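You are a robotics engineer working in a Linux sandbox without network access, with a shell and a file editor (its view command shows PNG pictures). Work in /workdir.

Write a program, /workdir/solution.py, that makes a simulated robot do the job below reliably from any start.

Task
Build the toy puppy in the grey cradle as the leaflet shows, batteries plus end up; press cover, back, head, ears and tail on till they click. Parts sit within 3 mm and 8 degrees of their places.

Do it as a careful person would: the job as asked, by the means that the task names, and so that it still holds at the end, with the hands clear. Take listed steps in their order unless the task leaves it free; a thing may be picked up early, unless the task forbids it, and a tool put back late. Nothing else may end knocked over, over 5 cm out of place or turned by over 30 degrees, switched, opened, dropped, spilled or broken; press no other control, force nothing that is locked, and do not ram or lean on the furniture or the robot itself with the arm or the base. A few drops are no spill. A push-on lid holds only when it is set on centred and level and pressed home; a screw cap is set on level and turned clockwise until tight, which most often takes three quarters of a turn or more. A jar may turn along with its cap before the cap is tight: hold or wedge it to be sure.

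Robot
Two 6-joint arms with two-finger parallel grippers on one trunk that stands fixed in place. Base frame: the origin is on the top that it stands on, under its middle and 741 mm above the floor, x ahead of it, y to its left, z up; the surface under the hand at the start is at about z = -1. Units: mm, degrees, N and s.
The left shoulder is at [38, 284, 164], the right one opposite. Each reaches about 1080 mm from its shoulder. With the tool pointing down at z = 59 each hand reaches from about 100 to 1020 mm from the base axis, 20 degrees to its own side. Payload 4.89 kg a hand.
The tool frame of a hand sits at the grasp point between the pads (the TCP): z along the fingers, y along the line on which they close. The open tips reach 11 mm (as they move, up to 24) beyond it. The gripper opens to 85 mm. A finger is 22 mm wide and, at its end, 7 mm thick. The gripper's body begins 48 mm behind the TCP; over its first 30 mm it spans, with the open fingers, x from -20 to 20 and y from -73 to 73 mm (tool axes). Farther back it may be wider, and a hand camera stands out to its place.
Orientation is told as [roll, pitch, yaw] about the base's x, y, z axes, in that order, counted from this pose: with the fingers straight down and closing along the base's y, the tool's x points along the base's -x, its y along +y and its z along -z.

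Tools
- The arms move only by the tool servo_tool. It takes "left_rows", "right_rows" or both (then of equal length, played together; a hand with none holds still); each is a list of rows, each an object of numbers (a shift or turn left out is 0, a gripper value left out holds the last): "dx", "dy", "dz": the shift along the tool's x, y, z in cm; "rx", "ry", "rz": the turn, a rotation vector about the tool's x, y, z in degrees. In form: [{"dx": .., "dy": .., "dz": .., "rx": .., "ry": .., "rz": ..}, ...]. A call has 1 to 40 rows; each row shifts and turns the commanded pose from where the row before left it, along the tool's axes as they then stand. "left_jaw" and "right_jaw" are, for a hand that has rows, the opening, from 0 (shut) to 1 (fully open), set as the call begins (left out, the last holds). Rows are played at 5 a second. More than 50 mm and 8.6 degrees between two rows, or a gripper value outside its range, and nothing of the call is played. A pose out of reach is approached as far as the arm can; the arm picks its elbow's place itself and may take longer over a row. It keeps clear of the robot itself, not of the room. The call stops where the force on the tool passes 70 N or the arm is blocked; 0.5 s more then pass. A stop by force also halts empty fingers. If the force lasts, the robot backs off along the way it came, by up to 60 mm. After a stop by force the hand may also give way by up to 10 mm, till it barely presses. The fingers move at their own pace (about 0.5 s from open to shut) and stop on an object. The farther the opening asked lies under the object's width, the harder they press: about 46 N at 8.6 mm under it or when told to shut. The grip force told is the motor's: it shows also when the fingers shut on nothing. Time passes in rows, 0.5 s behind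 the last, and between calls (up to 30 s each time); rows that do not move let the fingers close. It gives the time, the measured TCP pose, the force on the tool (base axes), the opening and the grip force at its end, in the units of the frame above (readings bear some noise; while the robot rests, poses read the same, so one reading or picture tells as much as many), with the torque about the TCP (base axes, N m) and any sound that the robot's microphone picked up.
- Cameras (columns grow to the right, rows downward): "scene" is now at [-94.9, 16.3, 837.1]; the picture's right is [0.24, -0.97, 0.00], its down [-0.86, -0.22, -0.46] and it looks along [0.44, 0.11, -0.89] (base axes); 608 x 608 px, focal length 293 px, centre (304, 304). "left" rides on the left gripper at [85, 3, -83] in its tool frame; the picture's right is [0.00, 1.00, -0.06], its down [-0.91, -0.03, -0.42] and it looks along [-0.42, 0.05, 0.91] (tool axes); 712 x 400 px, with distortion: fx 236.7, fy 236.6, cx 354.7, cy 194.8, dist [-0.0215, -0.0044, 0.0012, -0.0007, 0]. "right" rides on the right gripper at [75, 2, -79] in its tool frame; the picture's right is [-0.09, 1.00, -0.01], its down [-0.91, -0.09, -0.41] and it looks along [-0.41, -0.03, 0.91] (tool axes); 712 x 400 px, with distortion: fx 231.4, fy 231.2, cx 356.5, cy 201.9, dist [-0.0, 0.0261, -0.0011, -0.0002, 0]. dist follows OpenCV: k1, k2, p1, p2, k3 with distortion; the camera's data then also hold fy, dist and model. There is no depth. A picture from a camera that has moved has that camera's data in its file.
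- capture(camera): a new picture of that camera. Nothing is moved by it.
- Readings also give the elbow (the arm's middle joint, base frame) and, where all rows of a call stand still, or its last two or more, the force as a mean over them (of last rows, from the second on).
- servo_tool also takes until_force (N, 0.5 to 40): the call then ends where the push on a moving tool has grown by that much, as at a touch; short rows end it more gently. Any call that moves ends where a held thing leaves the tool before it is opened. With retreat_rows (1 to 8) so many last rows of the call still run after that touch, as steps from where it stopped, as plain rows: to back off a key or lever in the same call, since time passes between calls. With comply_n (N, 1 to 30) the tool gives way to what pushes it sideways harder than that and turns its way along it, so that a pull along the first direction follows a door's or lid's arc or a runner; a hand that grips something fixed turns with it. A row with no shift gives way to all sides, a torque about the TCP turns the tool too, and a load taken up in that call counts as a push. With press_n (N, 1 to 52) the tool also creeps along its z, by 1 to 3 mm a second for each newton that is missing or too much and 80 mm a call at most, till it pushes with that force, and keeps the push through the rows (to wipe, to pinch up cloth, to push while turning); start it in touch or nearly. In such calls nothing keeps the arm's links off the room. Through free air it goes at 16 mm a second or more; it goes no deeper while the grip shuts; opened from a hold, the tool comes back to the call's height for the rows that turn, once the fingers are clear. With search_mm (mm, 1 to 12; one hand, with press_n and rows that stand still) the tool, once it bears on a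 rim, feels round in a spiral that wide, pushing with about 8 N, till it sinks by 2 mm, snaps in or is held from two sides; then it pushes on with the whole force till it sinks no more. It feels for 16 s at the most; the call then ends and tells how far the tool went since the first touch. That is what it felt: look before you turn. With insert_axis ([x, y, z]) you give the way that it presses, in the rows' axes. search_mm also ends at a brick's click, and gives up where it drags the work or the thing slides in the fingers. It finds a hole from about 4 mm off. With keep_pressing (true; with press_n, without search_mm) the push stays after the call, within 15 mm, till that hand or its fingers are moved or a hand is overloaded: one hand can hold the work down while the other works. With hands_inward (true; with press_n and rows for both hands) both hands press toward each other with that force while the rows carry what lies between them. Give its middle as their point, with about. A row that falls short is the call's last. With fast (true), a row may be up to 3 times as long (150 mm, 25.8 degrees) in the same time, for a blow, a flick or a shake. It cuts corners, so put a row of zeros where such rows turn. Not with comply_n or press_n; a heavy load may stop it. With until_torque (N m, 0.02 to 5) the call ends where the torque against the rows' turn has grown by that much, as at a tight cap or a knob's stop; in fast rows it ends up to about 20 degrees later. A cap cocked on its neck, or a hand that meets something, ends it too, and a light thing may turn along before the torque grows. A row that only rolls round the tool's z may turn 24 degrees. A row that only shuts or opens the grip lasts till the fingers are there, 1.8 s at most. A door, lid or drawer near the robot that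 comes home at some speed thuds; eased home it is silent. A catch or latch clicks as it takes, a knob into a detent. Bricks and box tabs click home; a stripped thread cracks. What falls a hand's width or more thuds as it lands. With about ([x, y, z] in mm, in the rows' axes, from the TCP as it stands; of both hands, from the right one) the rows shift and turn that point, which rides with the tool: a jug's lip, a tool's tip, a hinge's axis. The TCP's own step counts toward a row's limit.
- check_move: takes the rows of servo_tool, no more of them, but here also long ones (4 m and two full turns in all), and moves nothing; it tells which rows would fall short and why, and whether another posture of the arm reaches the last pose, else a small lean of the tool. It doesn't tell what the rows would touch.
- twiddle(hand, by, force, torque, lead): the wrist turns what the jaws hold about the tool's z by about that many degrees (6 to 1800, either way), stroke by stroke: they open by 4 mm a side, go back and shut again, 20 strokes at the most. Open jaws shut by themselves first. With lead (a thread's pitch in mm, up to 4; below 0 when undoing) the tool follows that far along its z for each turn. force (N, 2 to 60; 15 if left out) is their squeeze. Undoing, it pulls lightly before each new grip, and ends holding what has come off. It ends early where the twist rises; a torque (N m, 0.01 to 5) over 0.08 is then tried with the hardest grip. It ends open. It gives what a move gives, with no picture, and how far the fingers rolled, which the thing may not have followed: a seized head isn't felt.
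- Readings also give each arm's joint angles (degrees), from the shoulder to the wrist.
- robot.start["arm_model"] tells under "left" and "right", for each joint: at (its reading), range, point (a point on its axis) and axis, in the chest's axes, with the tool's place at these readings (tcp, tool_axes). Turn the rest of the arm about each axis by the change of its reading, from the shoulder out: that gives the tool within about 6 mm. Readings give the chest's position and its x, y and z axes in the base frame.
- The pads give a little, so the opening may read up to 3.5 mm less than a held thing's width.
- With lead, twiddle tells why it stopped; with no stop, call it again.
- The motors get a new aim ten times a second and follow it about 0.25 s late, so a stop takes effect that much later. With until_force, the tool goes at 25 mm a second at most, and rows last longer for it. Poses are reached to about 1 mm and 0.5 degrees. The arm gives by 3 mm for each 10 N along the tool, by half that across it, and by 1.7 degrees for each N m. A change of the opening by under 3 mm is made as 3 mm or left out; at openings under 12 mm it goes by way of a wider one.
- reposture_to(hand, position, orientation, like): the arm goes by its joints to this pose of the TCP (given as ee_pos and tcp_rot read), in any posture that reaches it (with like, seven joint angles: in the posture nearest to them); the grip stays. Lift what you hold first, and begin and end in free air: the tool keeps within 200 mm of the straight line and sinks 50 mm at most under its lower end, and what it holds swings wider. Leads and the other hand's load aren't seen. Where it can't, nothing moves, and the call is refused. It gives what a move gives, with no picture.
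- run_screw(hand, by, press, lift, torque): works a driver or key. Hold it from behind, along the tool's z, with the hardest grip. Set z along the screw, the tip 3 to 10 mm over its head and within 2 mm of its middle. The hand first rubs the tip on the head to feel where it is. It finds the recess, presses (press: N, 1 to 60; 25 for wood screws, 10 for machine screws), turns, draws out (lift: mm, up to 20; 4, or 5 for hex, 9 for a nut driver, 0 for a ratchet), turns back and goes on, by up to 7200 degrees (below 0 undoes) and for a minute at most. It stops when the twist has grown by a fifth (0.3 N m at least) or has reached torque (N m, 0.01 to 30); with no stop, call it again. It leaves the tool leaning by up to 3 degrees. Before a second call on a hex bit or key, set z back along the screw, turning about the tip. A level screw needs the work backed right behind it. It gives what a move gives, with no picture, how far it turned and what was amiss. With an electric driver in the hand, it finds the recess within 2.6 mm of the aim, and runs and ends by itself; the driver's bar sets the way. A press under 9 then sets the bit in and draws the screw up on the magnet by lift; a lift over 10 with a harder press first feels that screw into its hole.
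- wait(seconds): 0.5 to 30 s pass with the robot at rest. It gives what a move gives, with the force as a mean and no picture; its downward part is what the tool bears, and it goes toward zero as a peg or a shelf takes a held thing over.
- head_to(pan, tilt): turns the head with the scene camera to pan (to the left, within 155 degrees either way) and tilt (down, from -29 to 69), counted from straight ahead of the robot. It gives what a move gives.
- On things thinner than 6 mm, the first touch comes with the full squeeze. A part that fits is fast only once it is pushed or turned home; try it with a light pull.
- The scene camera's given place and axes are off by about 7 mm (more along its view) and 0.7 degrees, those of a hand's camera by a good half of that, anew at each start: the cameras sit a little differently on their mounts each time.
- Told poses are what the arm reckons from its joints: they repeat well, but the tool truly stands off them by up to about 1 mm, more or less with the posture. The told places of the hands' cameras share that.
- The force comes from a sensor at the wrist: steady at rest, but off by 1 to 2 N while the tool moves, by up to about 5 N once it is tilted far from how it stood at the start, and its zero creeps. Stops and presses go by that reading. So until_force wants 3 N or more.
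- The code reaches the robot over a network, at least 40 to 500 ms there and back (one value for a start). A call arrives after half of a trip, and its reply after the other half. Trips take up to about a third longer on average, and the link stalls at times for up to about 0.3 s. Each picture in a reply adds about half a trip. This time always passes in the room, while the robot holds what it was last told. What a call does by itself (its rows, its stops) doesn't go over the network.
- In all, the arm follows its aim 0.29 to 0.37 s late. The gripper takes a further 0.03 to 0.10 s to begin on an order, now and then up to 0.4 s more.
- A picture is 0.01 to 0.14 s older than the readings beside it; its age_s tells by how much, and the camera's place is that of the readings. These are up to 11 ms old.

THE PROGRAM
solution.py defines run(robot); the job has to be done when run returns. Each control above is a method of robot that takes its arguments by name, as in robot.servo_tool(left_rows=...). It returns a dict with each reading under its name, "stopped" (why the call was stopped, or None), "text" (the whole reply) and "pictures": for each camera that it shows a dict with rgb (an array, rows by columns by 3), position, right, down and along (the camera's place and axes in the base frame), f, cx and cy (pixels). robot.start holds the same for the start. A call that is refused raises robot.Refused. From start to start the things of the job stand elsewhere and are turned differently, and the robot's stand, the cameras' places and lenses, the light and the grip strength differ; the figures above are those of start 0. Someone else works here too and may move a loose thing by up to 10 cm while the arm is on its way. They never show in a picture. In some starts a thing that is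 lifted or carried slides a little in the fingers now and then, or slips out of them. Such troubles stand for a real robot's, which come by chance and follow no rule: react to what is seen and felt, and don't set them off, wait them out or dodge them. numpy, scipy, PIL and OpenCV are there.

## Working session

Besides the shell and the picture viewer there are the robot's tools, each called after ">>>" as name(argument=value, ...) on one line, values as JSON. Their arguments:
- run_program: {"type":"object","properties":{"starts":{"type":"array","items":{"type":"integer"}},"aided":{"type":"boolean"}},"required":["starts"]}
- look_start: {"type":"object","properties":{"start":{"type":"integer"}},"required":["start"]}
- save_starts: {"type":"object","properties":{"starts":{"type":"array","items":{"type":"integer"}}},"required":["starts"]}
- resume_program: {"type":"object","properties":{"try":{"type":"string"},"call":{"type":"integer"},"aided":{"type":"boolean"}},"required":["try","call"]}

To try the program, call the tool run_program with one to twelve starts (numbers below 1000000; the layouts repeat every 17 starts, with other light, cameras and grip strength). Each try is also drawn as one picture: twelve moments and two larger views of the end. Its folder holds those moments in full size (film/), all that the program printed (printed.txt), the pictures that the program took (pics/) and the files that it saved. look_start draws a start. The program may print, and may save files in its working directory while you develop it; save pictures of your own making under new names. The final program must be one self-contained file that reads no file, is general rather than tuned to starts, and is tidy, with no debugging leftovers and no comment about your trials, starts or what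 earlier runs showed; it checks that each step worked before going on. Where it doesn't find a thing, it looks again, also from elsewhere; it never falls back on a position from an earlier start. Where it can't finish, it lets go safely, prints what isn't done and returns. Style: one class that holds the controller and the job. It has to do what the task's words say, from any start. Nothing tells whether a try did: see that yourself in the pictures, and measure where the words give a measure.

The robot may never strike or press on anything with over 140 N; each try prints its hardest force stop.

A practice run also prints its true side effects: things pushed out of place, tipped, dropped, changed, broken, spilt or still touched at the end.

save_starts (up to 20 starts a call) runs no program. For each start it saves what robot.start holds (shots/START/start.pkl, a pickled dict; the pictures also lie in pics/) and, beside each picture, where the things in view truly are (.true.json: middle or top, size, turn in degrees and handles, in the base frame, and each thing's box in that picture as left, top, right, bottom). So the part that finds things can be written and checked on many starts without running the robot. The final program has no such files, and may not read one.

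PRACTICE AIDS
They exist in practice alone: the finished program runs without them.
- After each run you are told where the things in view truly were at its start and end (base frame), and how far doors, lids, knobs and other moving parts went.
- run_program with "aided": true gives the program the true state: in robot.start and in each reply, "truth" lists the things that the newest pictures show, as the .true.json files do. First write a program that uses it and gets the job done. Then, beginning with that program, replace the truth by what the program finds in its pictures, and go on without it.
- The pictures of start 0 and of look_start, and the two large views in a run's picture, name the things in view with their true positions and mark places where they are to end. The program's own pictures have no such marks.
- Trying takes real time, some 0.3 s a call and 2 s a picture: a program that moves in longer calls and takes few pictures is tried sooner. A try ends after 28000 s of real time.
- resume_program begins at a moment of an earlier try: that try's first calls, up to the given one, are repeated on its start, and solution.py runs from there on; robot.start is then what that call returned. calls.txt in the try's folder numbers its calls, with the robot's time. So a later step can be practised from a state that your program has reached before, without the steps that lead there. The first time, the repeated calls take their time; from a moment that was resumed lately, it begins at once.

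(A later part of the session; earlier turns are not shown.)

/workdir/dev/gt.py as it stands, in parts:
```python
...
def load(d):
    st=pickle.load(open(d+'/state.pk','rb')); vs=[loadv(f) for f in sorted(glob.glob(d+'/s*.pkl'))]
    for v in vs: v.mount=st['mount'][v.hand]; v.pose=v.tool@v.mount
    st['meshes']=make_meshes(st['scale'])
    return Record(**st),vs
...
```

```bash
cd /workdir && cat dev/src/m_* dev/src/o_*
```

```text
# ------------------------------------------------------------------ the controller and job

CONVINCING, PLAUSIBLE = 1.0, 0.75  # matches of model and pictures
ATTEMPTS = 9


def rest_pose(hand):
    return shift(400, 560 * HANDS[hand], 360) @ DOWN


def stow_poses(hand):
    """The way to a posture that turns an arm's shoulder away from the table."""
    side = HANDS[hand]
    return [shift(x, y * side, z) @ turn(z=yaw * side) @ DOWN for x, y, z, yaw in (
        (300, 300, 600, -20), (130, 220, 620, -45), (20, 220, 620, -70), (-80, 270, 620, -90))]


def viewpoint(point, distance, azimuth, elevation, low=10):
    """The tool pose whose camera has the point that many degrees off its axis, away from the fingers."""
    eye = shift(*point) @ turn(z=azimuth) @ turn(y=elevation) @ shift(-distance)
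    return shift(*eye[:3, 3]) @ turn(z=azimuth) @ turn(y=elevation - 65 - low) @ DOWN @ shift(-80, 0, 81)


def favourite(fits, lead):
    """The first of the fits, unless another one matches better by the given factor."""
    return max(fits, key=lambda fit: fit.match * (lead if fit is fits[0] else 1))


class PuppyBuilder:
    """Drives both arms and builds the puppy. A step that cannot be done raises RuntimeError."""

    def __init__(self, robot):
        self.robot = robot
        self.readings = robot.start
        self.aim = {hand: self.tool(hand) for hand in HANDS}
        self.told_mount = {hand: inv(self.tool(hand)) @ camera_pose(robot.start['pictures'][hand])
                           for hand in HANDS}
        self.mount = dict(self.told_mount)
        self.focal = {hand: robot.start['pictures'][hand]['f'] for hand in HANDS}
        self.cast = dict.fromkeys(HANDS, 0)
        self.open_gripper = make_mesh(gripper_solids(76))
        self.stowed = None
        self.held = None
        self.cradle = None
        self.scale = 1.0
        self.meshes = {}
        self.table = 0.0
        self.trays = []
        self.furniture = np.zeros((0, 3))
        self.keep_out = MAST
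        self.loose = []
        self.built = []
        self.snapped = False
        self.tare = 0.0
        self.spot = np.zeros(3)
        self.failed_grips = []
        self.bearings = itertools.cycle((0, 0, 25, -25))

    # ---- moving

    def tool(self, hand):
        roll, pitch, yaw = self.readings[hand + '_tcp_rot']
        return shift(*self.readings[hand + '_ee_pos']) @ turn(z=yaw) @ turn(y=pitch) @ turn(x=roll) @ DOWN

    def opening(self, hand):
        return float(np.clip(self.readings[hand + '_grip_width'], 0, 85))

    def force(self, hand):
        return np.array(self.readings.get(hand + '_mean force', self.readings[hand + '_contact_force']))

    def play(self, hand, poses, opening=None, **options):
        """Moves a hand through the poses; tells whether it got to the last one unstopped."""
        if opening is not None:
            options[hand + '_jaw'] = float(np.clip(opening / 85, 0, 1))
        start = self.aim[hand]
        rows = rows_along(start, poses)
        for first in range(0, len(rows), 40):
            self.readings = self.robot.servo_tool(**{hand + '_rows': rows[first:first + 40]}, **options)
            self.snapped |= any(sound in str(self.readings.get('heard')) for sound in ('snap', 'click'))
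            if self.readings['stopped']:
                break
        tool, stopped = self.tool(hand), self.readings['stopped']
        arrived = not stopped and norm((tool - poses[-1])[:3, 3]) < 5 + 0.35 * norm(self.force(hand))
        if stopped and "row's line" in stopped:
            way = unit((poses[-1] - [start, *poses][-2])[:3, 3])
            self.aim[hand] = shift(*way * (way @ (tool - poses[-1])[:3, 3])) @ poses[-1]
        elif arrived and 'press_n' not in options and norm(self.force(hand)) > 5:
            self.aim[hand] = poses[-1]
        else:
            self.aim[hand] = tool
        if self.held and (self.opening(self.held.hand) < 4 or 'held thing' in (stopped or '')):
            self.spot = carry(self.tool(self.held.hand) @ self.held.pose, self.held.part.mesh.middle)
            self.held = None
            raise RuntimeError('it slipped out of the fingers')
        return arrived

    def move(self, hand, goal, stride=20, opening=None, **options):
        """Moves a hand straight to a pose."""
        return self.play(hand, leg_of_path(hand, self.aim[hand], goal, stride), opening, **options)

    def things(self, without=None):
        return [thing for thing in [self.cradle, *self.built, *self.loose] if thing and thing is not without]

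    def obstacles(self, without=None):
        return np.vstack([self.furniture] + [tray.rim for tray in self.trays]
                         + [carry(thing.pose, thing.mesh.bulk) for thing in self.things(without)])

    def room(self, tool, boxes, obstacles):
        """How far boxes round the hand are from the table and the obstacles."""
        return min(box_gap(tool, boxes, obstacles), box_bottom(tool, boxes) - self.floor(tool[:3, 3]) + 0.5)

    def own_boxes(self, hand):
        """Boxes round a hand, however far it is opened, or round the hand and what it holds."""
        if not self.held or self.held.hand != hand:
            return hand_boxes(85, 0)
        middles, halves = hand_boxes(self.opening(hand), self.opening(hand))
        corners = carry(self.held.pose, self.held.part.mesh.corners)
        return (np.vstack([middles, (corners.min(0) + corners.max(0)) / 2]),
                np.vstack([halves, np.ptp(corners, axis=0) / 2]))

    def arm_gap(self, hand, tool, beside=None):
        """How far an arm is from touching anything while the other hand is at the pose beside."""
        arm = posture(hand, tool)
        if not arm:
            return -np.inf
        neighbour = posture(other(hand), self.aim[other(hand)] if beside is None else beside)
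        return min(arm.gap, sphere_gap(arm.body, neighbour.body) if neighbour else np.inf,
                   sphere_gap(arm.limb, self.keep_out), (arm.limb[:, 2] - arm.limb[:, 3]).min() - self.table - 55)

    def passable(self, hand, path):
        """Whether the arm can follow a path, and what it holds comes no nearer the robot than it has to."""
        if self.held and self.held.hand == hand:
            gaps = [load_gap(hand, tool, self.held.part.mesh, self.held.pose, self.aim[other(hand)])
                    for tool in [self.aim[hand], *path]]
            if min(gaps) < min(0, gaps[0] - 2, gaps[-1] - 2):
                return False
        return all(self.arm_gap(hand, tool) > 0 for tool in path[2:])

    def route(self, hand, goal):
        """A free path to a pose: up as little as needed, across, if need be by the table's middle, and down."""
        start, boxes, obstacles = self.aim[hand], self.own_boxes(hand), self.obstacles()[::2]
        low, high = sorted((start[2, 3], goal[2, 3]))
        for drift, level, lean, detour in itertools.product((0, 25, 50, 80) if self.held else (0,),
                                                            np.arange(low, high + 260, 20), (1, 0), (False, True)):
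            over = [shift(*pose[:2, 3], max(level, pose[2, 3])) @ turn(*(lean - 1) * lean_and_yaw(pose)[0])
                    @ attitude(pose) for pose in (shift(drift) @ start, goal)]
            if detour:
                over[1:1] = [swung_to(hand, pose, 370, 200 * HANDS[hand]) for pose in over]
            rise = path_through(hand, [start, over[0]], 10) if drift else []
            if (all(self.room(pose, boxes, obstacles) > 18 for pose in over + path_through(hand, over, 20))
                    and all(self.room(pose, boxes, obstacles) > 6 for pose in rise)):
                path = path_through(hand, [start, over[0], *over, over[-1], goal], 20 if drift else 40)
                if self.passable(hand, path):
                    return path
        return None

    def travel(self, hand, goal, opening=None):
        """Takes a hand through free air to a pose; tells whether it arrived."""
        path = self.route(hand, goal)
        return path is not None and self.play(hand, path, opening)

    def go(self, hand, goal, opening=None):
        if not self.travel(hand, goal, opening):
            raise RuntimeError(f'the {hand} hand did not get to its place')

    def lift(self, hand, **options):
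        """Raises a hand clear of everything; tells whether nothing held it back."""
        goal = self.clear_above(self.aim[hand], self.own_boxes(hand))
        return goal is self.aim[hand] or self.move(hand, goal, 10, **options)

    def retire(self, hand):
        """Takes a hand to its own side: high up if it is empty, low if it holds something."""
        goal = rest_pose(hand)
        if self.held and self.held.hand == hand:
            goal = self.clear_above(shift(340, 170 * HANDS[hand], 60) @ DOWN, self.own_boxes(hand))
        return norm((self.aim[hand] - goal)[:3, 3]) < 20 or self.travel(hand, goal)

    def make_way(self, hand, stow=False):
        """Makes a hand ready for work and takes the other one out of its way."""
        idle = other(hand)
        if self.stowed and not (self.stowed == idle and stow):
            self.retire(other(self.stowed))
            self.follow(self.stowed, stow_poses(self.stowed)[::-1] + [rest_pose(self.stowed)])
            self.stowed = None
        if not self.stowed:
            if not self.retire(idle) or stow:
                self.retire(hand)
                self.retire(idle)
            if stow:
                self.stowed = idle
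                self.follow(idle, [rest_pose(idle)] + stow_poses(idle))

    def follow(self, hand, stations):
        """Moves a hand along the stations, from the nearest one on."""
        nearest = np.argmin([norm((pose - self.aim[hand])[:3, 3]) for pose in stations])
        self.play(hand, path_through(hand, [self.aim[hand]] + stations[nearest:], 30))

    # ---- looking

    def look(self, hand):
        """A new picture from a hand's camera, with all that is needed to measure in it."""
        picture = self.robot.capture(camera=hand)['pictures'][hand]
        tool = camera_pose(picture) @ inv(self.told_mount[hand])
        image = cv2.GaussianBlur(picture['rgb'].astype(np.float32), (0, 0), 0.6)
        return Record(hand=hand, tool=tool, mount=self.mount[hand], pose=tool @ self.mount[hand],
                      image=image, tones=tones_of(image) - self.cast[hand],
                      focal=np.array([picture['f'], picture.get('fy', picture['f'])]),
                      centre=np.array([picture['cx'], picture['cy']]),
                      distortion=np.array(picture.get('dist', np.zeros(5))),
                      opening=self.opening(hand), gripper=make_mesh(gripper_solids(self.opening(hand))))

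    def look_at(self, hand, point, distance, azimuth, elevation):
        """A picture of a point from about that side, or None if the hand cannot get there."""
        obstacles = self.obstacles()
        for farther, round_by in itertools.product((0, 40, 90), (0, 20, -20, 40, -40, 60, -60)):
            pose = viewpoint(point, distance + farther, azimuth + round_by, elevation)
            if (self.arm_gap(hand, pose) > 15 and self.room(pose, self.own_boxes(hand), obstacles) > 20
                    and self.travel(hand, pose, None if self.held else 76)):
                return self.look(hand)
        return None

    def remount(self, views):
        for view in views:
            view.mount = self.mount[view.hand]
            view.pose = view.tool @ view.mount

    def overview(self, ahead, aside):
        """Pictures of the whole table from both hands."""
        for hand in sorted(HANDS, key=lambda hand: -HANDS[hand] * self.aim[hand][1, 3]):
            self.move(hand, shift(z=max(0, 350 - self.aim[hand][2, 3])) @ self.aim[hand], 40, 76)
            self.move(hand, viewpoint((ahead, aside * HANDS[hand], 0), 440, 0, 80, 5), 40)
        return [self.look(hand) for hand in HANDS]

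    def find_furniture(self):
        """Finds cradle, trays and leaflet, and calibrates the cameras on the way."""
        for ahead, aside in ((320, 250), (280, 200), (370, 290)):
            wide = self.overview(ahead, aside)
            self.mount = {view.hand: mount_by_fingers(view) for view in wide}
            self.remount(wide)
            pose, scale, _ = find_cradle(wide)
            self.furniture = find_leaflet(wide, pose)
            views = list(wide)
            for hand, side in HANDS.items():
                self.make_way(hand)
                views += [self.look_at(hand, carry(pose, (0, 0, 30)), distance, azimuth * side, elevation)
                          for distance, azimuth, elevation in ((215, -85, 60), (215, 0, 50), (210, 0, 90), (210, 85, 75))]
            if self.calibrate([view for view in views if view], pose, scale):
                self.table = self.cradle.pose[2, 3] - 7
                self.trays = find_trays(wide, self.cradle.pose)
                self.furniture = find_leaflet(wide, self.cradle.pose)
                puppy = spheres((*carry(self.cradle.pose, [(-60, 0, 135), (55, 0, 175)]), 35))
                self.keep_out = np.vstack([puppy, np.insert(self.furniture[::2], 3, 0, axis=1)])
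                return
        raise RuntimeError('the cradle was not found')

    def calibrate(self, views, pose, scale):
        """Finds the cradle's pose, the toy's size and the cameras' mounts and colour casts."""
        cradle = make_mesh(SOLIDS['cradle'])
        items = [(view, cradle, ()) for view in views]
        items += [(view, make_mesh(finger_solids(view.opening)), None) for view in views[:2]]
        first = {'left': 7, 'right': 13}

        def seen(x):
            mounts = {hand: inv(nudged(self.mount[hand], x[i:i + 6])) for hand, i in first.items()}
            whole = nudged(pose, x) @ stretch(scale + x[6] / 100)
            return [mounts[view.hand] @ shift(*slack) @ (inv(view.tool) @ whole if mesh is cradle else np.eye(4))
                    for (view, mesh, _), slack in zip(items, x[19:].reshape(-1, 3))]

        spread = [8, 8, 8, 0.05, 0.05, 3, 4] + [2, 2, 2, 0.5, 0.5, 0.5] * 2 + [0.15] * 3 * len(views) + [0.3] * 6
        fit = fit_edges(items, seen, spread, (14, 10, 7, 5, 3, 2, 2))
        if fit.weights.mean() < 0.35:
            return False
        self.mount = {hand: nudged(self.mount[hand], fit.x[i:i + 6]) for hand, i in first.items()}
        self.remount(views)
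        self.scale = scale + fit.x[6] / 100
        self.meshes = make_meshes(self.scale)
        self.cradle = Record(kind='cradle', mesh=self.meshes['cradle'], pose=nudged(pose, fit.x))
        for hand in HANDS:
            tones = [surface_tones(view, self.cradle.mesh, (), inv(view.pose) @ self.cradle.pose)[0]
                     for view in views if view.hand == hand]
            self.cast[hand] = np.float32(np.median(np.vstack(tones), 0) - CRADLE_TONE)
        return True

    def look_round(self, point, zoom=1.2):
        """Pictures of the neighbourhood of a point from above and from three sides."""
        hand = 'left' if point[1] > self.cradle.pose[1, 3] / 2 else 'right'
        self.make_way(hand)
        distance = np.clip(zoom * self.focal[hand], 210 * zoom, 300 * zoom)
        bearing = next(self.bearings)
        views = [self.look_at(hand, point, distance, (azimuth + bearing) * HANDS[hand], elevation)
                 for azimuth, elevation in ((110, 62), (0, 90), (-10, 62), (-120, 62))]
        return [view for view in views if view]

    # ---- choosing grips

    def holds(self, part, choices):
        """The ways to hold a part as it lies, each with the tool's pose in the part's frame."""
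        for grip in choices:
            x, y, z = (part.pose @ grip.axes)[2, :3]
            width, point = self.scale * grip.width, self.scale * grip.point
            for tilt, aside in itertools.product(TILTS, (0, 4, -4, 7, -7)) if abs(y) < 0.5 else ():
                tool = (shift(*point) @ grip.axes @ turn(y=np.degrees(np.arctan2(x, z)) + tilt) @ DOWN
                        @ shift(aside, 0, grip.depth - tip_reach(width)))
                yield Record(tool=tool, point=point, width=width,
                             cost=grip.penalty + abs(tilt) / 12 + aside ** 2 / 25 + 8 * abs(y))

    def elbow_room(self, hand, tool, rise, beside):
        """The least gap of an arm on its way straight down to a pose."""
        return min(self.arm_gap(hand, shift(z=z) @ tool, beside) for z in (0, rise / 2, rise))

    def shaft_room(self, tool, width, play, obstacles):
        """The room round a hand that comes straight down to a pose and there closes its play."""
        return min(self.room(shift(z=z) @ tool, hand_boxes(width + play, width), obstacles) for z in (0, 22))

    def first_fit(self, hand, hold, targets, obstacles):
        """The handiest of the poses at which a part held in that way can be let go, and the room there."""
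        for target in sorted(targets, key=lambda target: (target @ hold.tool)[0, 0]):
            tool = target @ hold.tool
            if (tool[2, 2] < -0.4 and self.elbow_room(hand, tool, 90, rest_pose(other(hand))) > 6
                    and (room := self.shaft_room(tool, hold.width, 7, obstacles)) > 1):
                return target, room
        return None, 0

    def pick_cost(self, hand, part, hold, obstacles):
        """How awkward it is to pick a part up in that way, and whether the other arm is to be stowed for it."""
        tool, besides = part.pose @ hold.tool, (rest_pose(other(hand)), stow_poses(other(hand))[-1])
        if (widest := self.elbow_room(hand, tool, 115, besides[1])) < 6:
            return np.inf, False
        room = self.shaft_room(tool, hold.width, 5, obstacles)
        if room < 1 or box_gap(hold.tool, hand_boxes(hold.width + 5, hold.width + 5), part.mesh.bulk) < 1.5:
            return np.inf, False
        stow = bool(self.elbow_room(hand, tool, 115, besides[0]) < 6)
        gap = min(load_gap(hand, shift(z=z) @ tool, part.mesh, inv(hold.tool), besides[stow]) for z in (60, 115))
        shortfalls = np.maximum(0, [8 - room, 3 - room, -gap, 12 - widest])
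        return 5 * stow + shortfalls @ [0.6, 3, 0.7, 0.5], stow

    def plan(self, part, choices, targets):
        """The best hand and hold for taking a part to one of the target poses, or None."""
        obstacles, best = self.obstacles(part), Record(cost=np.inf)
        options = [(hold.cost + np.exp(-side * part.pose[1, 3] / 125) + self.misgiving(part.pose @ hold.tool), hand, hold)
                   for hold in self.holds(part, choices) for hand, side in HANDS.items()]
        for cost, hand, hold in sorted(options, key=lambda option: option[0]):
            if cost >= best.cost:
                break
            trouble, stow = self.pick_cost(hand, part, hold, obstacles)
            if cost + trouble < best.cost:
                target, room = self.first_fit(hand, hold, targets, obstacles)
                cost += trouble + 3 * max(0, 2 - room)
                if room and cost < best.cost:
                    best = Record(cost=cost, part=part, hand=hand, hold=hold, stow=stow, target=target)
        if best.cost == np.inf:
            return None
        pick, width = part.pose @ best.hold.tool, best.hold.width
        best.opening = width + next((play for play in (18, 12, 7)
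                                     if self.shaft_room(pick, width, 1.4 * play, obstacles) > 1), 5)
        return best

    def misgiving(self, tool):
        """A penalty for grips like those that have failed."""
        return sum(5 * np.exp(-norm((tool - failed)[:3, 3]) / 12 - norm(rotation_vector(inv(tool) @ failed)) / 35)
                   for failed in self.failed_grips)

    def spare_places(self, part, rest):
        """Groups of poses with room all round at which a part can be set down in the given attitude."""
        obstacles = self.obstacles(part)
        around, above = clearance_map(obstacles), clearance_map(obstacles[obstacles[:, 2] > self.table + 35])
        places = TABLE[::5, ::5].reshape(-1, 3).copy()
        from_base = np.hypot(places[:, 0] - 60, abs(places[:, 1]) - 420)
        kept = (places[:, 0] > 160) & (places[:, 0] < self.cradle.pose[0, 3] + 150) & (abs(places[:, 1]) < 450)
        places, from_base = places[kept & (from_base > 260)], from_base[kept & (from_base > 260)]
        places[:, 2] = self.floor(places)
        poses = [turn(z=yaw) @ standing(part.mesh, rest) for yaw in range(0, 360, 30)]
        gaps = np.array([read_map(around, places[:, None] + carry(pose, part.mesh.bulk[::7])).min(1) for pose in poses])
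        merit = (3 * np.minimum(gaps, 25).max(0) + np.minimum(gaps, 25).mean(0) + np.minimum(from_base, 340) / 2
                 + np.minimum(read_map(above, places[None])[0], 110)
                 - norm(places - part.pose[:3, 3], axis=1) / 20 - 1000 * (gaps.max(0) < 6))
        for _ in range(4):
            i = merit.argmax()
            merit[norm(places - places[i], axis=1) < 70] = -np.inf
            yield [shift(*places[i]) @ pose for pose, gap in zip(poses, gaps[:, i])
                   if gap >= np.clip(0.7 * gaps[:, i].max(), 6, 18)]

    def plan_aside(self, part):
        """A plan for setting a part down with room round it, and nearer upright if it has fallen."""
        attitudes, sort = rests(part.kind, part.mesh), KINDS[part.kind]
        now = np.argmax([rest[2, :3] @ part.pose[2, :3] for rest in attitudes])
        for rest in attitudes[:max(now, 1)]:
            for targets in self.spare_places(part, rest):
                if plan := self.plan(part, sort.grips + sort.spare, targets):
                    return plan
        return None

    def plan_step(self, step):
        """A plan for a step, or else for a move that will make it possible; and which of the two it is."""
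        parts = [part for part in self.loose if part.kind == step.name]
        plans = [self.plan(part, KINDS[step.name].grips, self.seats(step)) for part in parts if upright(part.pose)]
        if any(plans):
            return min(filter(None, plans), key=lambda plan: plan.cost), True
        near = KDTree(np.vstack([carry(part.pose, part.mesh.cloud) for part in parts]))
        gaps = [near.query(carry(part.pose, part.mesh.cloud))[0].min() for part in self.loose]
        for i in np.argsort(gaps):
            if gaps[i] < 70 and (plan := self.plan_aside(self.loose[i])):
                return plan, False
        self.spot = middle_of(parts[0])
        self.forget(parts[0])
        raise RuntimeError('there is no way to grip it')

    def clear_above(self, tool, boxes):
        """The lowest pose straight above a pose at which the boxes are clear of everything."""
        obstacles = self.obstacles()
        while self.room(tool, boxes, obstacles) < 20:
            tool = shift(z=5) @ tool
        return tool

    def seats(self, step):
        """The poses, alike to the eye, in which a part sits where the leaflet shows it."""
        base = next(thing for thing in [self.cradle, *self.built] if thing.kind == step.base)
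        return [base.pose @ shift(*self.scale * step.place) @ turn(z=yaw)
                for yaw in range(0, 360, KINDS[step.name].period)]

    def watch(self, hand, part):
        """A picture in which a free hand sees as much as it can of a part that the other hand holds."""
        point, obstacles, options = carry(part.pose, part.mesh.middle * [1, 1, 0.5]), self.obstacles(), []
        holder = self.tool(other(hand))
        own = unit(point - (holder @ self.mount[other(hand)])[:3, 3])
        skin = carry(part.pose, part.mesh.cloud[::len(part.mesh.cloud) // 100])
        for azimuth, elevation in itertools.product(range(0, 360, 15), (30, 45, 60)):
            for distance in (170, 200, 240, 290):
                tool = viewpoint(point, distance, azimuth, elevation)
                if (all(self.arm_gap(hand, tool, shift(z=z) @ holder) > 12 for z in (0, -50, 40))
                        and self.room(tool, self.own_boxes(hand), obstacles) > 20):
                    view = Record(hand=hand, pose=tool @ self.mount[hand], mount=self.mount[hand],
                                  gripper=self.open_gripper)
                    shown = unhidden(view, carry(inv(view.pose), skin), self.screens(view, part)).mean()
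                    apart = norm(np.cross(own, unit(point - view.pose[:3, 3])))
                    options.append((shown * apart * (0.5 + abs(view.pose[:3, 2] @ holder[:3, 1])) / distance, tool))
                    break
        for _, tool in sorted(options, key=lambda option: -option[0])[:8]:
            if self.travel(hand, tool, 76):
                return self.look(hand)
        return None
```

```bash
cd /workdir && cat dev/src/p_* dev/dbg.py
```

```text
    # ---- picking up and setting down

    def confirm(self, view, part, reach):
        """Checks by a new picture that a part is still where it was, and corrects its pose."""
        self.forget(part)
        fit = self.measure([view], part, self.leeway(part, 2, 0, 0, 8))
        rivals = []
        if reach and upright(part.pose) and part.pose[2, 3] < self.table + RIM:
            rivals = self.candidates([view], part.kind, shift(*middle_of(part)), reach, 1)
        if (fit.match < (PLAUSIBLE if reach else 0.6) or norm(fit.x[:2]) > 3 or abs(fit.x[5]) > 12
                or any(rival.fit.match > 1.2 * fit.match for rival in rivals)):
            raise RuntimeError('it is no longer where it was')
        part.pose = fit.pose
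        self.loose.append(part)

    def confirm_neighbours(self, view, part):
        """Checks by a picture that nothing has been moved round a part, perhaps into the fingers' way."""
        for thing in self.loose:
            if thing is not part and norm(middle_of(thing) - middle_of(part)) < 170:
                fit = self.measure([view], thing, self.leeway(thing, 2, 0, 0, 8))
                if fit.exposed and fit.match < 0.55:
                    self.spot = middle_of(thing)
                    self.forget(thing)
                    raise RuntimeError(f'the {thing.kind} beside it has been moved')

    def pick(self, plan):
        hand, hold, part = plan.hand, plan.hold, plan.part
        self.spot = middle_of(part)
        self.failed_grips.append(part.pose @ hold.tool)
        self.make_way(hand, plan.stow)
        self.go(hand, self.clear_above(part.pose @ hold.tool, self.own_boxes(hand)), 76)
        view = self.look(hand)
        self.confirm(view, part, 60)
        self.confirm_neighbours(view, part)
        goal = part.pose @ hold.tool
        self.move(hand, shift(z=(self.aim[hand] - goal)[2, 3] - 4) @ goal, opening=plan.opening)
        if not self.move(hand, goal, 5, until_force=5):
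            self.forget(part)
            raise RuntimeError('the fingers met something on their way down')
        self.confirm(self.look(hand), part, 0)
        self.play(hand, [self.aim[hand]] * 4, 0)
        self.forget(part)
        if not -6 < self.opening(hand) - hold.width < 3:
            self.move(hand, self.aim[hand], opening=plan.opening)
            raise RuntimeError('the fingers did not close on it as they should')
        self.held = Record(hand=hand, part=part, pose=inv(self.tool(hand)) @ part.pose, hold=hold)
        self.held.pose[1, 3] -= carry(self.held.pose, hold.point)[1]
        if not self.move(hand, shift(z=12) @ self.aim[hand], 5, until_force=20):
            self.let_go(plan.opening)
            raise RuntimeError('it is stuck')
        self.lift(hand)
        self.track_held()

    def measure_held(self, views, slides, anchors=()):
        """Fits the held part to the views, starting from each slide (x, z, swing) between the pads."""
        held, tool, fits = self.held, views[0].tool, []
        pivot = tool @ shift(*carry(held.pose, held.hold.point))
        spread = [1.5, 1, 1.5, 1, 4, 1 if KINDS[held.part.kind].period == ROUND else 3]
        for x, z, swung in slides:
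            held.part.pose = pivot @ shift(x, 0, z) @ turn(y=swung) @ inv(pivot) @ tool @ held.pose
            fits.append(self.measure(views, held.part, spread, pivot, anchors))
        return fits

    def track_held(self):
        """Sees whether the held part has slid or swung in the fingers."""
        held, view = self.held, self.look(self.held.hand)
        fits = self.measure_held([view], [(x, z, swung) for swung in sorted(range(-56, 57, 8), key=abs)
                                          for x, z in ((0, 0), (3, 4), (-3, -3), (6, 8))])
        best = favourite(fits, 1.15 + 0.25 / max(fits[0].match, 0.1))
        if best.match < 0.4:
            raise RuntimeError('it does not lie in the fingers as it should')
        if best.match > PLAUSIBLE and (best is not fits[0] or norm(best.x[:3]) > 2 or norm(best.x[3:]) > 3):
            held.pose = inv(view.tool) @ best.pose
        held.part.pose = view.tool @ held.pose

    def let_go(self, opening=None):
        """Opens the fingers a little and lifts the hand away; gives the part."""
        held, self.held = self.held, None
        held.part.pose = self.tool(held.hand) @ held.pose
        self.spot = middle_of(held.part)
        self.move(held.hand, self.aim[held.hand], opening=opening or held.hold.width + 7)
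        self.loose.append(held.part)
        self.lift(held.hand)
        self.forget(held.part)
        self.move(held.hand, self.aim[held.hand], opening=76)
        return held.part

    def set_down(self, target):
        """Stands the held part at a pose on the table or in a tray."""
        hand = self.held.hand
        self.make_way(hand)
        self.go(hand, self.clear_above(target @ inv(self.held.pose), self.own_boxes(hand)))
        with suppress(RuntimeError):
            self.track_held()
        self.move(hand, shift(z=12) @ target @ inv(self.held.pose), 5, until_force=5)
        self.move(hand, shift(z=-24) @ self.aim[hand], 1.5, until_force=4)
        self.let_go(self.held.hold.width + 12)

    def set_aside(self):
        """Puts the held part on a free spot, as it is held."""
        held = self.held
        hold = Record(tool=inv(held.pose), width=held.hold.width)
        for rest in rests(held.part.kind, held.part.mesh):
            for targets in self.spare_places(held.part, rest):
                target, room = self.first_fit(held.hand, hold, targets, self.obstacles())
                if room:
                    return self.set_down(target)
        raise RuntimeError('there is no place to set it down')

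    # ---- putting together

    def press(self, hand, force):
        """Presses straight down."""
        self.play(hand, [self.aim[hand]] * 8, press_n=min(force + self.tare, 52),
                  insert_axis=(-self.aim[hand][2, :3]).tolist())

    def press_till_click(self, hand, lowest):
        """Presses harder and harder until a click is heard or the hand has sunk too far, and eases off."""
        for force in (10, 17, 24, 31, 38, 45, 52):
            if self.snapped or self.tool(hand)[2, 3] < lowest:
                break
            self.press(hand, force)
        self.press(hand, 1)

    def line_up(self, seat):
        """The tool pose that brings the held part onto its seat, as both cameras see the two."""
        held = self.held
        side = self.watch(other(held.hand), held.part)
        own = self.look(held.hand)
        slides = [(-depth, depth, 0) for depth in ((0, 2.5, -2.5, 5, -5) if side else (0,))]
        fit = favourite(self.measure_held([own, side] if side else [own], slides, [self.cradle, *self.built]), 1.05)
        held.pose = inv(own.tool) @ fit.pose
        return fit.slack @ seat @ inv(held.pose)

    def touch_down(self, hand, goal):
        """Brings a hand over a pose and lowers it till it touches; gives the height that is left."""
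        raised = shift(z=2) @ self.aim[hand]
        over = shift(z=(raised - goal)[2, 3]) @ goal
        self.play(hand, [raised, over, over] + leg_of_path(hand, over, shift(z=-4) @ goal, 2), until_force=5)
        return (self.tool(hand) - goal)[2, 3]

    def feel_for_seat(self, hand, goal, rim):
        """Tries spots farther and farther round the goal until the held part sinks past the seat's rim."""
        tried = []
        for i in range(14):
            spot = shift(*carry(turn(z=137.5 * i), (0.55 * np.sqrt(i), 0, 0))) @ goal
            height = self.touch_down(hand, spot)
            if height < rim:
                return
            tried.append((height + 0.03 * i, spot))
        self.touch_down(hand, min(tried, key=lambda trial: trial[0])[1])

    def insert(self, goal):
        """Lowers the held part into its seat and presses it home; tells whether it went in."""
        hand, sort = self.held.hand, KINDS[self.held.part.kind]
        rim = self.scale * sort.entry - 2.5
        entered = max(2.5, rim - 1.5) if sort.crown else 2
        self.tare = max(0.0, float(self.force(hand)[2]))
        self.feel_for_seat(hand, goal, rim)
        for force in (8, 14, 22):
            self.press(hand, force)
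            height = (self.tool(hand) - goal)[2, 3]
            if height < entered or (height > rim and not sort.crown):
                break
        inside = self.snapped or height < entered + 1
        if inside and sort.crown:
            self.press_till_click(hand, goal[2, 3] - 2)
        else:
            self.press(hand, 1)
        return inside

    def put(self, step, seat):
        """Puts the held part on its seat and checks that it is there."""
        hand, sort = self.held.hand, KINDS[step.name]
        over = shift(z=self.scale * sort.entry + 4)
        waiting = over @ seat @ (shift(y=13 * sort.outward) if sort.outward else shift(z=8))
        self.snapped = False
        self.make_way(hand)
        self.go(hand, self.clear_above(waiting @ inv(self.held.pose), self.own_boxes(hand)))
        for _ in range(3):
            self.track_held()
            tool = seat @ inv(self.held.pose)
            if (self.shaft_room(tool, self.held.hold.width, 3, self.obstacles()) < 0.3
                    or self.elbow_room(hand, tool, 60, rest_pose(other(hand))) < -2):
                raise RuntimeError('it has slid too far in the fingers')
            if not self.move(hand, waiting @ inv(self.held.pose), 5, until_force=5):
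                self.lift(hand)
                continue
            self.held.part.pose = waiting
            goal, back = self.line_up(seat), self.aim[hand]
            if self.move(hand, over @ goal, 2, until_force=5) and self.insert(goal):
                return self.check_seated(hand, self.let_go(), step, seat)
            self.move(hand, shift(z=(back - self.aim[hand])[2, 3]) @ self.aim[hand], 4)
            self.move(hand, back, 4)
        raise RuntimeError('it did not go into its seat')

    def inspect(self, part, seat):
        """Measures a part on the puppy with both cameras; tells whether it sits on its seat."""
        views, fits = [self.look(hand) for hand in HANDS], []
        for part.pose in seat, shift(z=4) @ seat, shift(z=9) @ seat:
            fits.append(self.measure(views, part, self.leeway(part, 2, 2, 3, 3), anchors=[self.cradle, *self.built]))
        best = favourite(fits, 1.08)
        part.pose, part.fit = best.pose, best
        return (best.match > 0.6 and norm(middle_of(part) - carry(seat, part.mesh.middle)) < 2.7
                and norm(rotation_vector(inv(seat) @ part.pose)) < 7)

    def press_on(self, hand, part):
        """Presses a part home with the tips of the shut fingers."""
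        crown, obstacles = carry(part.pose, self.scale * np.array(KINDS[part.kind].crown)), self.obstacles(part)
        tools = [shift(*crown) @ turn(z=heading(part.pose) + yaw) @ DOWN @ shift(z=-tip_reach(0))
                 for yaw in (90, -90, 0, 180)]
        self.make_way(hand)
        for tool in tools:
            if self.elbow_room(hand, tool, 90, None) > 6 and self.shaft_room(tool, 0, 0, obstacles) > 2:
                self.go(hand, self.clear_above(tool, self.own_boxes(hand)), 0)
                self.move(hand, shift(z=-12) @ tool, 3, until_force=5)
                self.press_till_click(hand, tool[2, 3] - 12)
                self.lift(hand)
                self.move(hand, self.aim[hand], opening=76)
                return

    def check_seated(self, hand, part, step, seat):
        """Counts a part as built if it sits on its seat and has clicked where it should."""
        seated = self.inspect(part, seat)
        if KINDS[part.kind].crown and not self.snapped and part.fit.match > 0.6 and part.pose[2, 2] > 0.99:
            self.loose.append(part)
            self.press_on(hand, part)
            self.forget(part)
        if not (seated or self.snapped):
            self.loose += [part] * (part.fit.match > CONVINCING)
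            raise RuntimeError('it does not sit on its seat')
        part.step, part.clicked, part.pose = step, self.snapped, part.pose if seated else seat
        self.built.append(part)

    def locked(self, part):
        """Whether a built part is held in place by a click, its own or another part's."""
        holder = {'battery': 'cover', 'collar': 'head'}.get(part.kind, 'back')
        return part.kind == 'belly' or part.clicked or (
            not KINDS[part.kind].crown and any(thing.kind == holder for thing in self.built))

    # ---- the job

    def steps_left(self):
        return [step for step in LEAFLET if not any(part.step is step for part in self.built)]

    def work_on(self, step):
        """Does a step, or else a move that prepares it."""
        if not any(part.kind == step.name for part in self.loose):
            self.search(step.name)
        plan, direct = self.plan_step(step)
        self.pick(plan)
        if direct:
            self.put(step, plan.target)
        else:
            self.set_down(plan.target)
            self.survey(self.spot)
        self.failed_grips.pop()

    def recover(self):
        """Frees the hands after a trouble and sees how things lie now."""
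        for hand in HANDS:
            self.lift(hand)
        if self.held:
            self.set_aside()
        self.survey(self.spot)

    def build(self):
        self.find_furniture()
        self.take_stock()
        attempts, troubled = Counter(), False
        while steps := self.steps_left():
            attempts[id(steps[0])] += 1
            if attempts[id(steps[0])] > ATTEMPTS:
                raise RuntimeError(f'the {steps[0].name} could not be fitted')
            try:
                if troubled:
                    self.recover()
                    troubled = False
                self.work_on(self.steps_left()[0])
            except (RuntimeError, self.robot.Refused) as trouble:
                print(f'{steps[0].name}: {trouble}; trying again')
                troubled = True

    def clear_hands(self):
        """Lets go of whatever is held and takes both hands away."""
        with suppress(RuntimeError, self.robot.Refused):
            if self.held:
                self.lift(self.held.hand)
                self.set_aside()
        with suppress(RuntimeError, self.robot.Refused):
            if self.held:
                hand = self.held.hand
                self.move(hand, shift(z=self.table - self.aim[hand][2, 3]) @ self.aim[hand], 5, until_force=4)
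                self.let_go()
            for hand in HANDS:
                self.lift(hand)
            for hand in HANDS:
                self.make_way(hand)

    def run(self):
        try:
            self.build()
        except (RuntimeError, LookupError, ValueError, self.robot.Refused) as trouble:
            print(f'Stopped: {trouble}')
        self.clear_hands()
        undone = [f'{step.name} not fitted' for step in self.steps_left()]
        undone += [f'{part.kind} not clicked' for part in self.built if KINDS[part.kind].crown and not part.clicked]
        print('Not done: ' + ', '.join(undone) if undone else 'The puppy is built.')


import pickle, time, os, glob, traceback
np.set_printoptions(precision=2, suppress=True, linewidth=200)
LOG = open('log.txt', 'w')
def log(*a):
    print(*a, file=LOG, flush=True)
def pp(T):
    return '%s %s' % (T[:3, 3].round(1), rotation_vector(T).round(1))
def pt(T):
    l, y = lean_and_yaw(T); return '%s lean %s yaw %.1f' % (T[:3, 3].round(1), l[:2].round(1), y)
class Spy:
    def __init__(s, r): s.r = r; s.start = r.start; s.Refused = r.Refused; s.last = None; s.n = 0
    def __getattr__(s, k):
        def f(**kw):
            s.n += 1; s.last = getattr(s.r, k)(**kw); return s.last
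        return f
_fit = fit_edges
class Dbg(PuppyBuilder):
    shots = 0
    def look(s, hand):
        v = PuppyBuilder.look(s, hand); r = s.robot.last; v.name = 's%03d' % s.shots; v.truth = r.get('truth'); s.shots += 1
        p = dict(r['pictures'][hand], truth=r.get('truth'), cam=hand, tools={hand: v.tool, other(hand): s.tool(other(hand))}, jaws={hand: v.opening}, mount=v.mount,
                 things=[(t.kind, t.pose) for t in s.things()], scale=s.scale, held=s.held and (s.held.hand, s.held.part.kind, s.held.pose), table=s.table, trays=s.trays)
        p['rgb'] = cv2.imencode('.png', p['rgb'])[1]; pickle.dump(p, open(v.name + '.pkl', 'wb')); log('   look', v.name, hand, '#%d' % s.robot.n)
        return v
    def play(s, hand, poses, opening=None, **o):
        ok = PuppyBuilder.play(s, hand, poses, opening, **o); r = s.readings
        ex = {k: v for k, v in r.items() if not k.startswith(('left_', 'right_', 'chest', 'head', 'stopped')) and 'joints allow' not in k and k not in ('text', 'time', 'truth', 'pictures')}
        log('   #%d t%.0f' % (s.robot.n, r['time']), hand[0], len(poses), pt(poses[-1]), 'err', (s.tool(hand) - poses[-1])[:3, 3].round(1), 'F', s.force(hand), 'w', r[hand + '_grip_width'], {k: v for k, v in o.items() if k != 'insert_axis'} or '', '' if ok else 'NOT', (r['stopped'] or '').replace('the force on the tool changed by as much as was asked','FORCE')[:200], ex or '')
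        return ok
    def calibrate(s, views, pose, scale):
        global fit_edges
        def f(*a):
            r = _fit(*a); log('calib', len(views), r.weights.mean(), r.x[:19], 'slack', r.x[19:].reshape(-1, 3)[:-2].std(), r.x[-6:], 'doubt', r.doubt[:19]); return r
        fit_edges = f; ok = PuppyBuilder.calibrate(s, views, pose, scale); fit_edges = _fit
        log('scale', s.scale * 170, ok and pp(s.cradle.pose), s.focal)
        return ok
    quiet = False
    def measure(s, views, part, *a, **k):
        f = PuppyBuilder.measure(s, views, part, *a, **k); c = shift(*part.pose[:3, 3])
        f.text = '%s %s x %s e %.2f c %.2f m %.2f %s' % (part.kind, ','.join(v.name for v in views), f.x.round(1), f.edges, f.colours, f.match, '' if (f.slack == np.eye(4)).all() else 'slack %s' % (inv(c) @ f.slack @ c)[:3, 3].round(1))
        if s.quiet is False: log('   fit', f.text)
        else: s.quiet.append(f)
        return f
    def hush(s, f, *a, **k):
        old, s.quiet = s.quiet, []
        try: return f(s, *a, **k)
        finally: s.fits, s.quiet = s.quiet, old
    def candidates(s, *a, **k):
        r = s.hush(PuppyBuilder.candidates, *a, **k)
        log('   cand', a[1], [(middle_of(p).round().tolist(), round(float(p.pose[2, 2]), 1), round(float(p.fit.match), 2)) for p in sorted(r, key=lambda p: -p.fit.match)[:3]]); return r
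    def track_held(s):
        h = s.held; old = h.pose
        try: s.hush(PuppyBuilder.track_held)
        finally: log('TRACK' if h.pose is not old or s.fits[0].match < 1 else '   track', h.part.kind, 'first %.2f best %.2f' % (s.fits[0].match, max(f.match for f in s.fits)), (carry(h.pose, h.hold.point) - carry(old, h.hold.point)).round(1), rotation_vector(h.pose @ inv(old)).round(1))
    def line_up(s, seat):
        h = s.held; old = h.pose; r = s.hush(PuppyBuilder.line_up, seat); log('   ' + s.fits[0].text)
        log('LINE', [round(float(f.match), 2) for f in s.fits], (carry(h.pose, h.hold.point) - carry(old, h.hold.point)).round(1), rotation_vector(h.pose @ inv(old)).round(1)); return r
    def inspect(s, part, seat):
        r = s.hush(PuppyBuilder.inspect, part, seat); c = shift(*part.mesh.middle)
        log('INSPECT', part.kind, r, pp(inv(seat @ c) @ part.pose @ c), [round(float(f.match), 2) for f in s.fits], 'snap' * s.snapped); return r
    def survey(s, spot, *a):
        log('SURVEY', spot.round(), s.missing()); s.hush(PuppyBuilder.survey, spot, *a); log('SURVEYED', s.missing(), [(f.text[:3], round(float(f.match), 2)) for f in s.fits if f.exposed])
    def touch_down(s, hand, goal):
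        h = PuppyBuilder.touch_down(s, hand, goal); s.hs.append('touch:%.1f' % h); s.hand = hand; return h
    def insert(s, goal):
        s.goal = goal; s.hs = []
        try: return PuppyBuilder.insert(s, goal)
        finally: log('INSERT', ' '.join(s.hs), (s.tool(s.hand) - goal)[:2, 3].round(1))
    def press_on(s, hand, part):
        s.hs = []; s.save('press_on'); PuppyBuilder.press_on(s, hand, part); log('PRESS_ON', ' '.join(s.hs))
    def press(s, hand, force, **o):
        s.hand = hand
        if not s.hs: s.hs.append('touch:%.1f' % (s.tool(hand) - s.goal)[2, 3])
        PuppyBuilder.press(s, hand, force); s.hs.append('%s%d(%.0f):%.1f%s' % ('S' * len(o), force, s.force(hand)[2], (s.tool(hand) - s.goal)[2, 3], '*' * ('heard' in s.readings)))
    def save(s, tag):
        d = {k: v for k, v in s.__dict__.items() if k not in ('robot', 'readings', 'fits', 'bearings')}; d['steps'] = [next(i for i, q in enumerate(LEAFLET) if q is p.step) for p in s.built]
        pickle.dump(d, open('state_%d.pk' % s.robot.n, 'wb')); log('STATE', tag, s.robot.n)
    def pick(s, plan):
        log('PLAN #%d t%.0f cpu%.0f' % (s.robot.n, s.readings['time'], time.process_time()), plan.part.kind, pp(plan.part.pose), plan.hand, 'cost %.1f' % plan.cost, pt(plan.hold.tool), 'stow' * plan.stow, 'w %.1f open %.1f' % (plan.hold.width, plan.opening))
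        return PuppyBuilder.pick(s, plan)
    def work_on(s, step):
        s.save('work ' + step.name)
        try: return PuppyBuilder.work_on(s, step)
        except Exception as e:
            log('TROUBLE #%d' % s.robot.n, repr(e) if isinstance(e, RuntimeError) else traceback.format_exc()); raise
    def recover(s):
        s.save('recover')
        try: return PuppyBuilder.recover(s)
        except Exception as e:
            log('TROUBLE in recover #%d' % s.robot.n, repr(e) if isinstance(e, RuntimeError) else traceback.format_exc()); raise
def make(robot, state=None, cls=Dbg):
    if not state: return cls(Spy(robot))
    b = cls.__new__(cls); b.__dict__.update(pickle.load(open(state, 'rb'))); b.robot = Spy(robot); b.readings = robot.start; b.robot.n = int(state.split('_')[-1][:-3])
    b.meshes = make_meshes(b.scale); b.bearings = itertools.cycle((25, -25, 0, 0)); b.tare = 0.0; b.__dict__.setdefault('cast', dict.fromkeys(HANDS, 0))
    for t in b.things() + ([b.held.part] if b.held else []): t.mesh = b.meshes[t.kind]
    for p, i in zip(b.built, b.steps): p.step = LEAFLET[i]
    cls.find_furniture = cls.take_stock = lambda s: None
    return b
```

```bash
cd /workdir && ls shots | head -30; ls runs | tail -30; cat dev/sm.py dev/sv.py dev/t8.py
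```

```text
0
1
10
11
12
13
14
15
16
17
18
19
2
20
21
24
27
3
34
35
4
5
6
7
8
9
015_start16
015_start2
016_start10
016_start16
016_start8
016_start9
017_start11
017_start12
017_start13
017_start14
017_start15
017_start16
018_start14
019_start16
020_start0
020_start1
020_start12
020_start13
020_start16
020_start3
020_start4
020_start5
020_start6
020_start7
021_start36
021_start37
021_start38
021_start39
021_start40
021_start6
import sys,re,glob
import numpy as np
# short summary: only what is out of the ordinary
for d in sys.argv[1:]:
    print('==',d); k=''; worst=[0,0,9]; clicks=[]
    for l in open(d+'/log.txt'):
        l=' '.join(l.split()).replace('[ ','[').replace(' ]',']'); V=[np.array(re.findall(r'-?[\d.]+(?:e-?\d+)?',x),float) for x in re.findall(r'\[([-\d. ,e]*)\]',l)]
        if l.startswith('PLAN'): k=re.match(r'PLAN (#\d+) \S+ \S+ ([a-z ]+) ',l).expand(r'\1 \2')
        elif l.startswith('INSERT'):
            m=re.search(r'(\d+)\((\d+)\):\S+\*',l); clicks+=[k.split()[1][:2]+(m[2] if m else '')]*bool(m)
            t=re.search(r'touch:(\S+)',l)
            if not t or abs(float(t[1]))>(9.5 if 'head' in k else 2.6) or '45(' in l or l.count('touch')>1: print(k,l[:170])
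        elif l.startswith('INSPECT'):
            worst=[max(worst[0],np.linalg.norm(V[0])),max(worst[1],np.linalg.norm(V[1])),min(worst[2],V[2].max())]
            if 'False' in l or np.linalg.norm(V[0])>1.8 or np.linalg.norm(V[1])>4 or V[2].max()<1: print(k,l[:150])
        elif l.startswith('LINE'):
            if np.linalg.norm(V[1])>1.5 or np.linalg.norm(V[2])>2.5 or V[0].max()<1 or len(V[0])<2: print(k,l[:150])
        elif l.startswith(('TRACK','TROUBLE','SURVEY','PRESS','File','NOTE')) or 'Error' in l: print(k,l[:130])
        elif ' NOT ' in l and 'FORCE' not in l or l.endswith('NOT'): print(k,l[:250])
    print('worst',np.round(worst,1),' '.join(clicks))
exec(open('/workdir/dev/off.py').read())
# sv.py run size radius name...   (radius 0: whole; name 12 or 12:kind ; trailing + draws models)
d=glob.glob('runs/'+sys.argv[1].replace('_','_start'))[0]; size=int(sys.argv[2]); R=float(sys.argv[3]); ims=[]; ms=None
for a in sys.argv[4:]:
    n,_,k=a.rstrip('+').partition(':'); v=loadv(d+'/s%03d.pkl'%int(n)); r=v.raw; ms=ms or make_meshes(r['scale'])
    T=[Record(kind=q,pose=p,mesh=ms[q]) for q,p in r['things']]
    if r['held']: T.append(Record(kind=r['held'][1],mesh=ms[r['held'][1]],pose=r['tools'][r['held'][0]]@r['held'][2]))
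    c=middle_of([t for t in T if t.kind.startswith(k)][-1]) if not k.startswith('@') else np.array(eval(k[1:]),float)
    ims.append(draw(v,T if a[-1]=='+' else (),crop=(c,R),size=size) if R else draw(v,T if a[-1]=='+' else (),s=size/712))
cv2.imwrite('/tmp/a.jpg',tile(ims,min(len(ims),max(1,1300//size))))
exec(open('/workdir/dev/off.py').read())
# planner and routes from the first saved state of runs
def loadb(f):
    b=PuppyBuilder.__new__(PuppyBuilder); b.__dict__.update(pickle.load(open(f,'rb'))); b.meshes=make_meshes(b.scale)
    for t in b.things(): t.mesh=b.meshes[t.kind]
    for p,i in zip(b.built,b.steps): p.step=LEAFLET[i]
    return b
def first(d): return min(glob.glob(d+'/state_*.pk'),key=lambda f:int(f.split('_')[-1][:-3]))
def sim(b):
    out=''
    for step in b.steps_left():
      if not any(p.kind==step.name for p in b.loose): continue
      for i in range(4):
        try: pl,direct=b.plan_step(step)
        except RuntimeError: out+=step.name+':NONE '; pl=Record(part=[p for p in b.loose if p.kind==step.name][0],target=b.seats(step)[0]); break
        if pl.cost>4 or not direct: out+='%s%s:%s%d/w%.0f/%.0f%s '%('' if direct else 'ASIDE ',pl.part.kind[:3],pl.hand[0],round(np.degrees(np.arcsin(pl.hold.tool[2,0]))),pl.hold.width,pl.cost,'S'*pl.stow)
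        h=pl.hand; b.aim={h:rest_pose(h),other(h):stow_poses(other(h))[-1] if pl.stow else rest_pose(other(h))}; T=pl.part.pose@pl.hold.tool
        b.readings={h+'_grip_width':pl.hold.width}
        if b.route(h,b.clear_above(T,b.own_boxes(h))) is None: out+='NOROUTE1-'+pl.part.kind+' '
        b.forget(pl.part); b.held=Record(hand=h,part=pl.part,pose=inv(pl.hold.tool)); b.aim[h]=b.clear_above(T,b.own_boxes(h))
        def gaps(R): return [load_gap(h,t,pl.part.mesh,b.held.pose,b.aim[other(h)]) for t in [b.aim[h]]+R]
        if pl.stow:
            G=b.clear_above(shift(340, 170 * HANDS[h], 60) @ DOWN, b.own_boxes(h))
            if b.route(h,G) is None: out+='NOROUTE2-'+pl.part.kind+' '
            b.aim={h:G,other(h):rest_pose(other(h))}
        R=b.route(h,b.clear_above(shift(z=30)@pl.target@pl.hold.tool,b.own_boxes(h)))
        if R is None: out+='NOROUTE3-'+pl.part.kind+' '
        elif min(gaps(R))<5: out+='gap-%s %.0f %.0f '%(pl.part.kind,gaps(R)[0],min(gaps(R)))
        b.held=None; b.loose.append(pl.part)
        if direct: break
        pl.part.pose=pl.target; out+=str(pl.target[:2,3].round())
      p=pl.part; b.forget(p); p.pose=pl.target; p.step=step; b.built.append(p)
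    return out
if __name__=='__main__':
  for d in sys.argv[1:]:
    t0=time.time(); print(d[9:],sim(loadb(first(d))),round(time.time()-t0),flush=True)
```

View /workdir/start0/pics/000_scene.png

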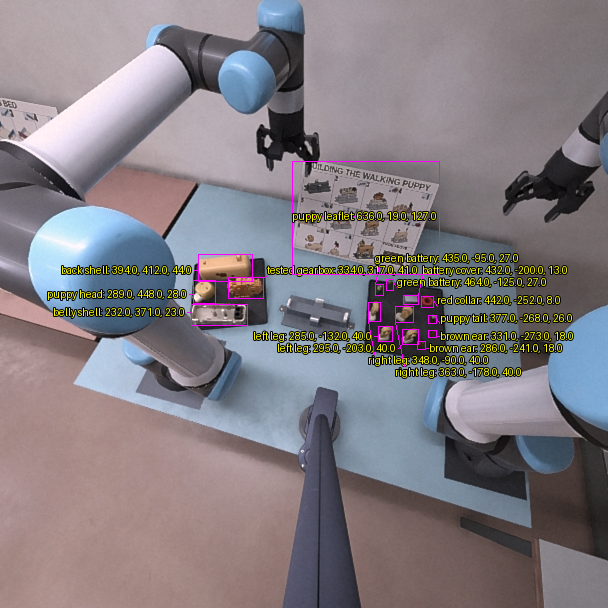

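```bash
cd /workdir && ls shots/3 shots/3/pics; python3 - <<'E'
import json,glob,cv2,numpy as np
ims=[]
for s in list(range(22))+[24,27]:
    t=json.load(open(glob.glob(f'shots/{s}/pics/*scene*.true.json')[0]))
    t=t if isinstance(t,list) else t.get('things',t)
    l=[q for q in t if 'leaflet' in q['name']][0]
    if s==0: print(l)
    im=cv2.imread(glob.glob(f'shots/{s}/pics/*scene.png')[0])
    k=[v for kk,v in l.items() if 'box' in kk][0]
    a,b,c,d=map(int,k)
    ims.append(cv2.resize(im[max(b,0):d,max(a,0):c],(216,160),interpolation=cv2.INTER_CUBIC))
cv2.imwrite('/tmp/a.jpg',np.vstack([np.hstack(ims[i:i+6]) for i in range(0,24,6)]))
E
```

```text
shots/3:
pics
start.pkl

shots/3/pics:
000_left.json
000_left.png
000_left.true.json
000_right.json
000_right.png
000_right.true.json
000_scene.json
000_scene.png
000_scene.true.json
{'name': 'puppy leaflet', 'centre': [636.0, 19.0, 127.0], 'size': [404.0, 185.0, 255.0], 'yaw': -92.0, 'tilt': 0, 'foot_top_z': [-1.0, 255.0], 'box': [292, 161, 439, 274]}Traceback (most recent call last):
  File "<stdin>", line 6, in <module>
IndexError: list index out of range
```

View /tmp/a.jpg

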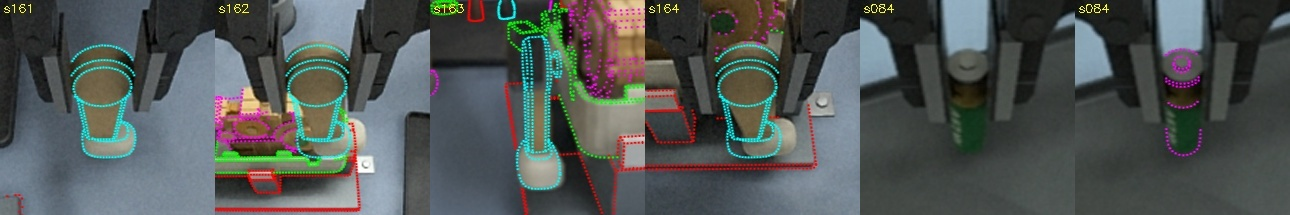

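```bash
cd /workdir && python3 - <<'E'
import json,glob,cv2,numpy as np
ims=[]
for s in list(range(22))+[24,27,34,35]:
    t=json.load(open(glob.glob(f'shots/{s}/pics/*scene*.true.json')[0]))
    t=t if isinstance(t,list) else t.get('things',t)
    l=[q for q in t if 'leaflet' in q['name']]
    if not l: print(s,'hidden'); continue
    im=cv2.imread(glob.glob(f'shots/{s}/pics/*scene.png')[0])
    a,b,c,d=map(int,l[0]['box'])
    ims.append(cv2.resize(im[max(b,0):d,max(a,0):c],(216,160),interpolation=cv2.INTER_CUBIC))
ims=(ims+[ims[0]*0]*6)[:24]
cv2.imwrite('/tmp/a.jpg',np.vstack([np.hstack(ims[i:i+6]) for i in range(0,24,6)]))
E
```

```text
1 hidden
7 hidden
12 hidden
13 hidden
16 hidden
35 hidden
```

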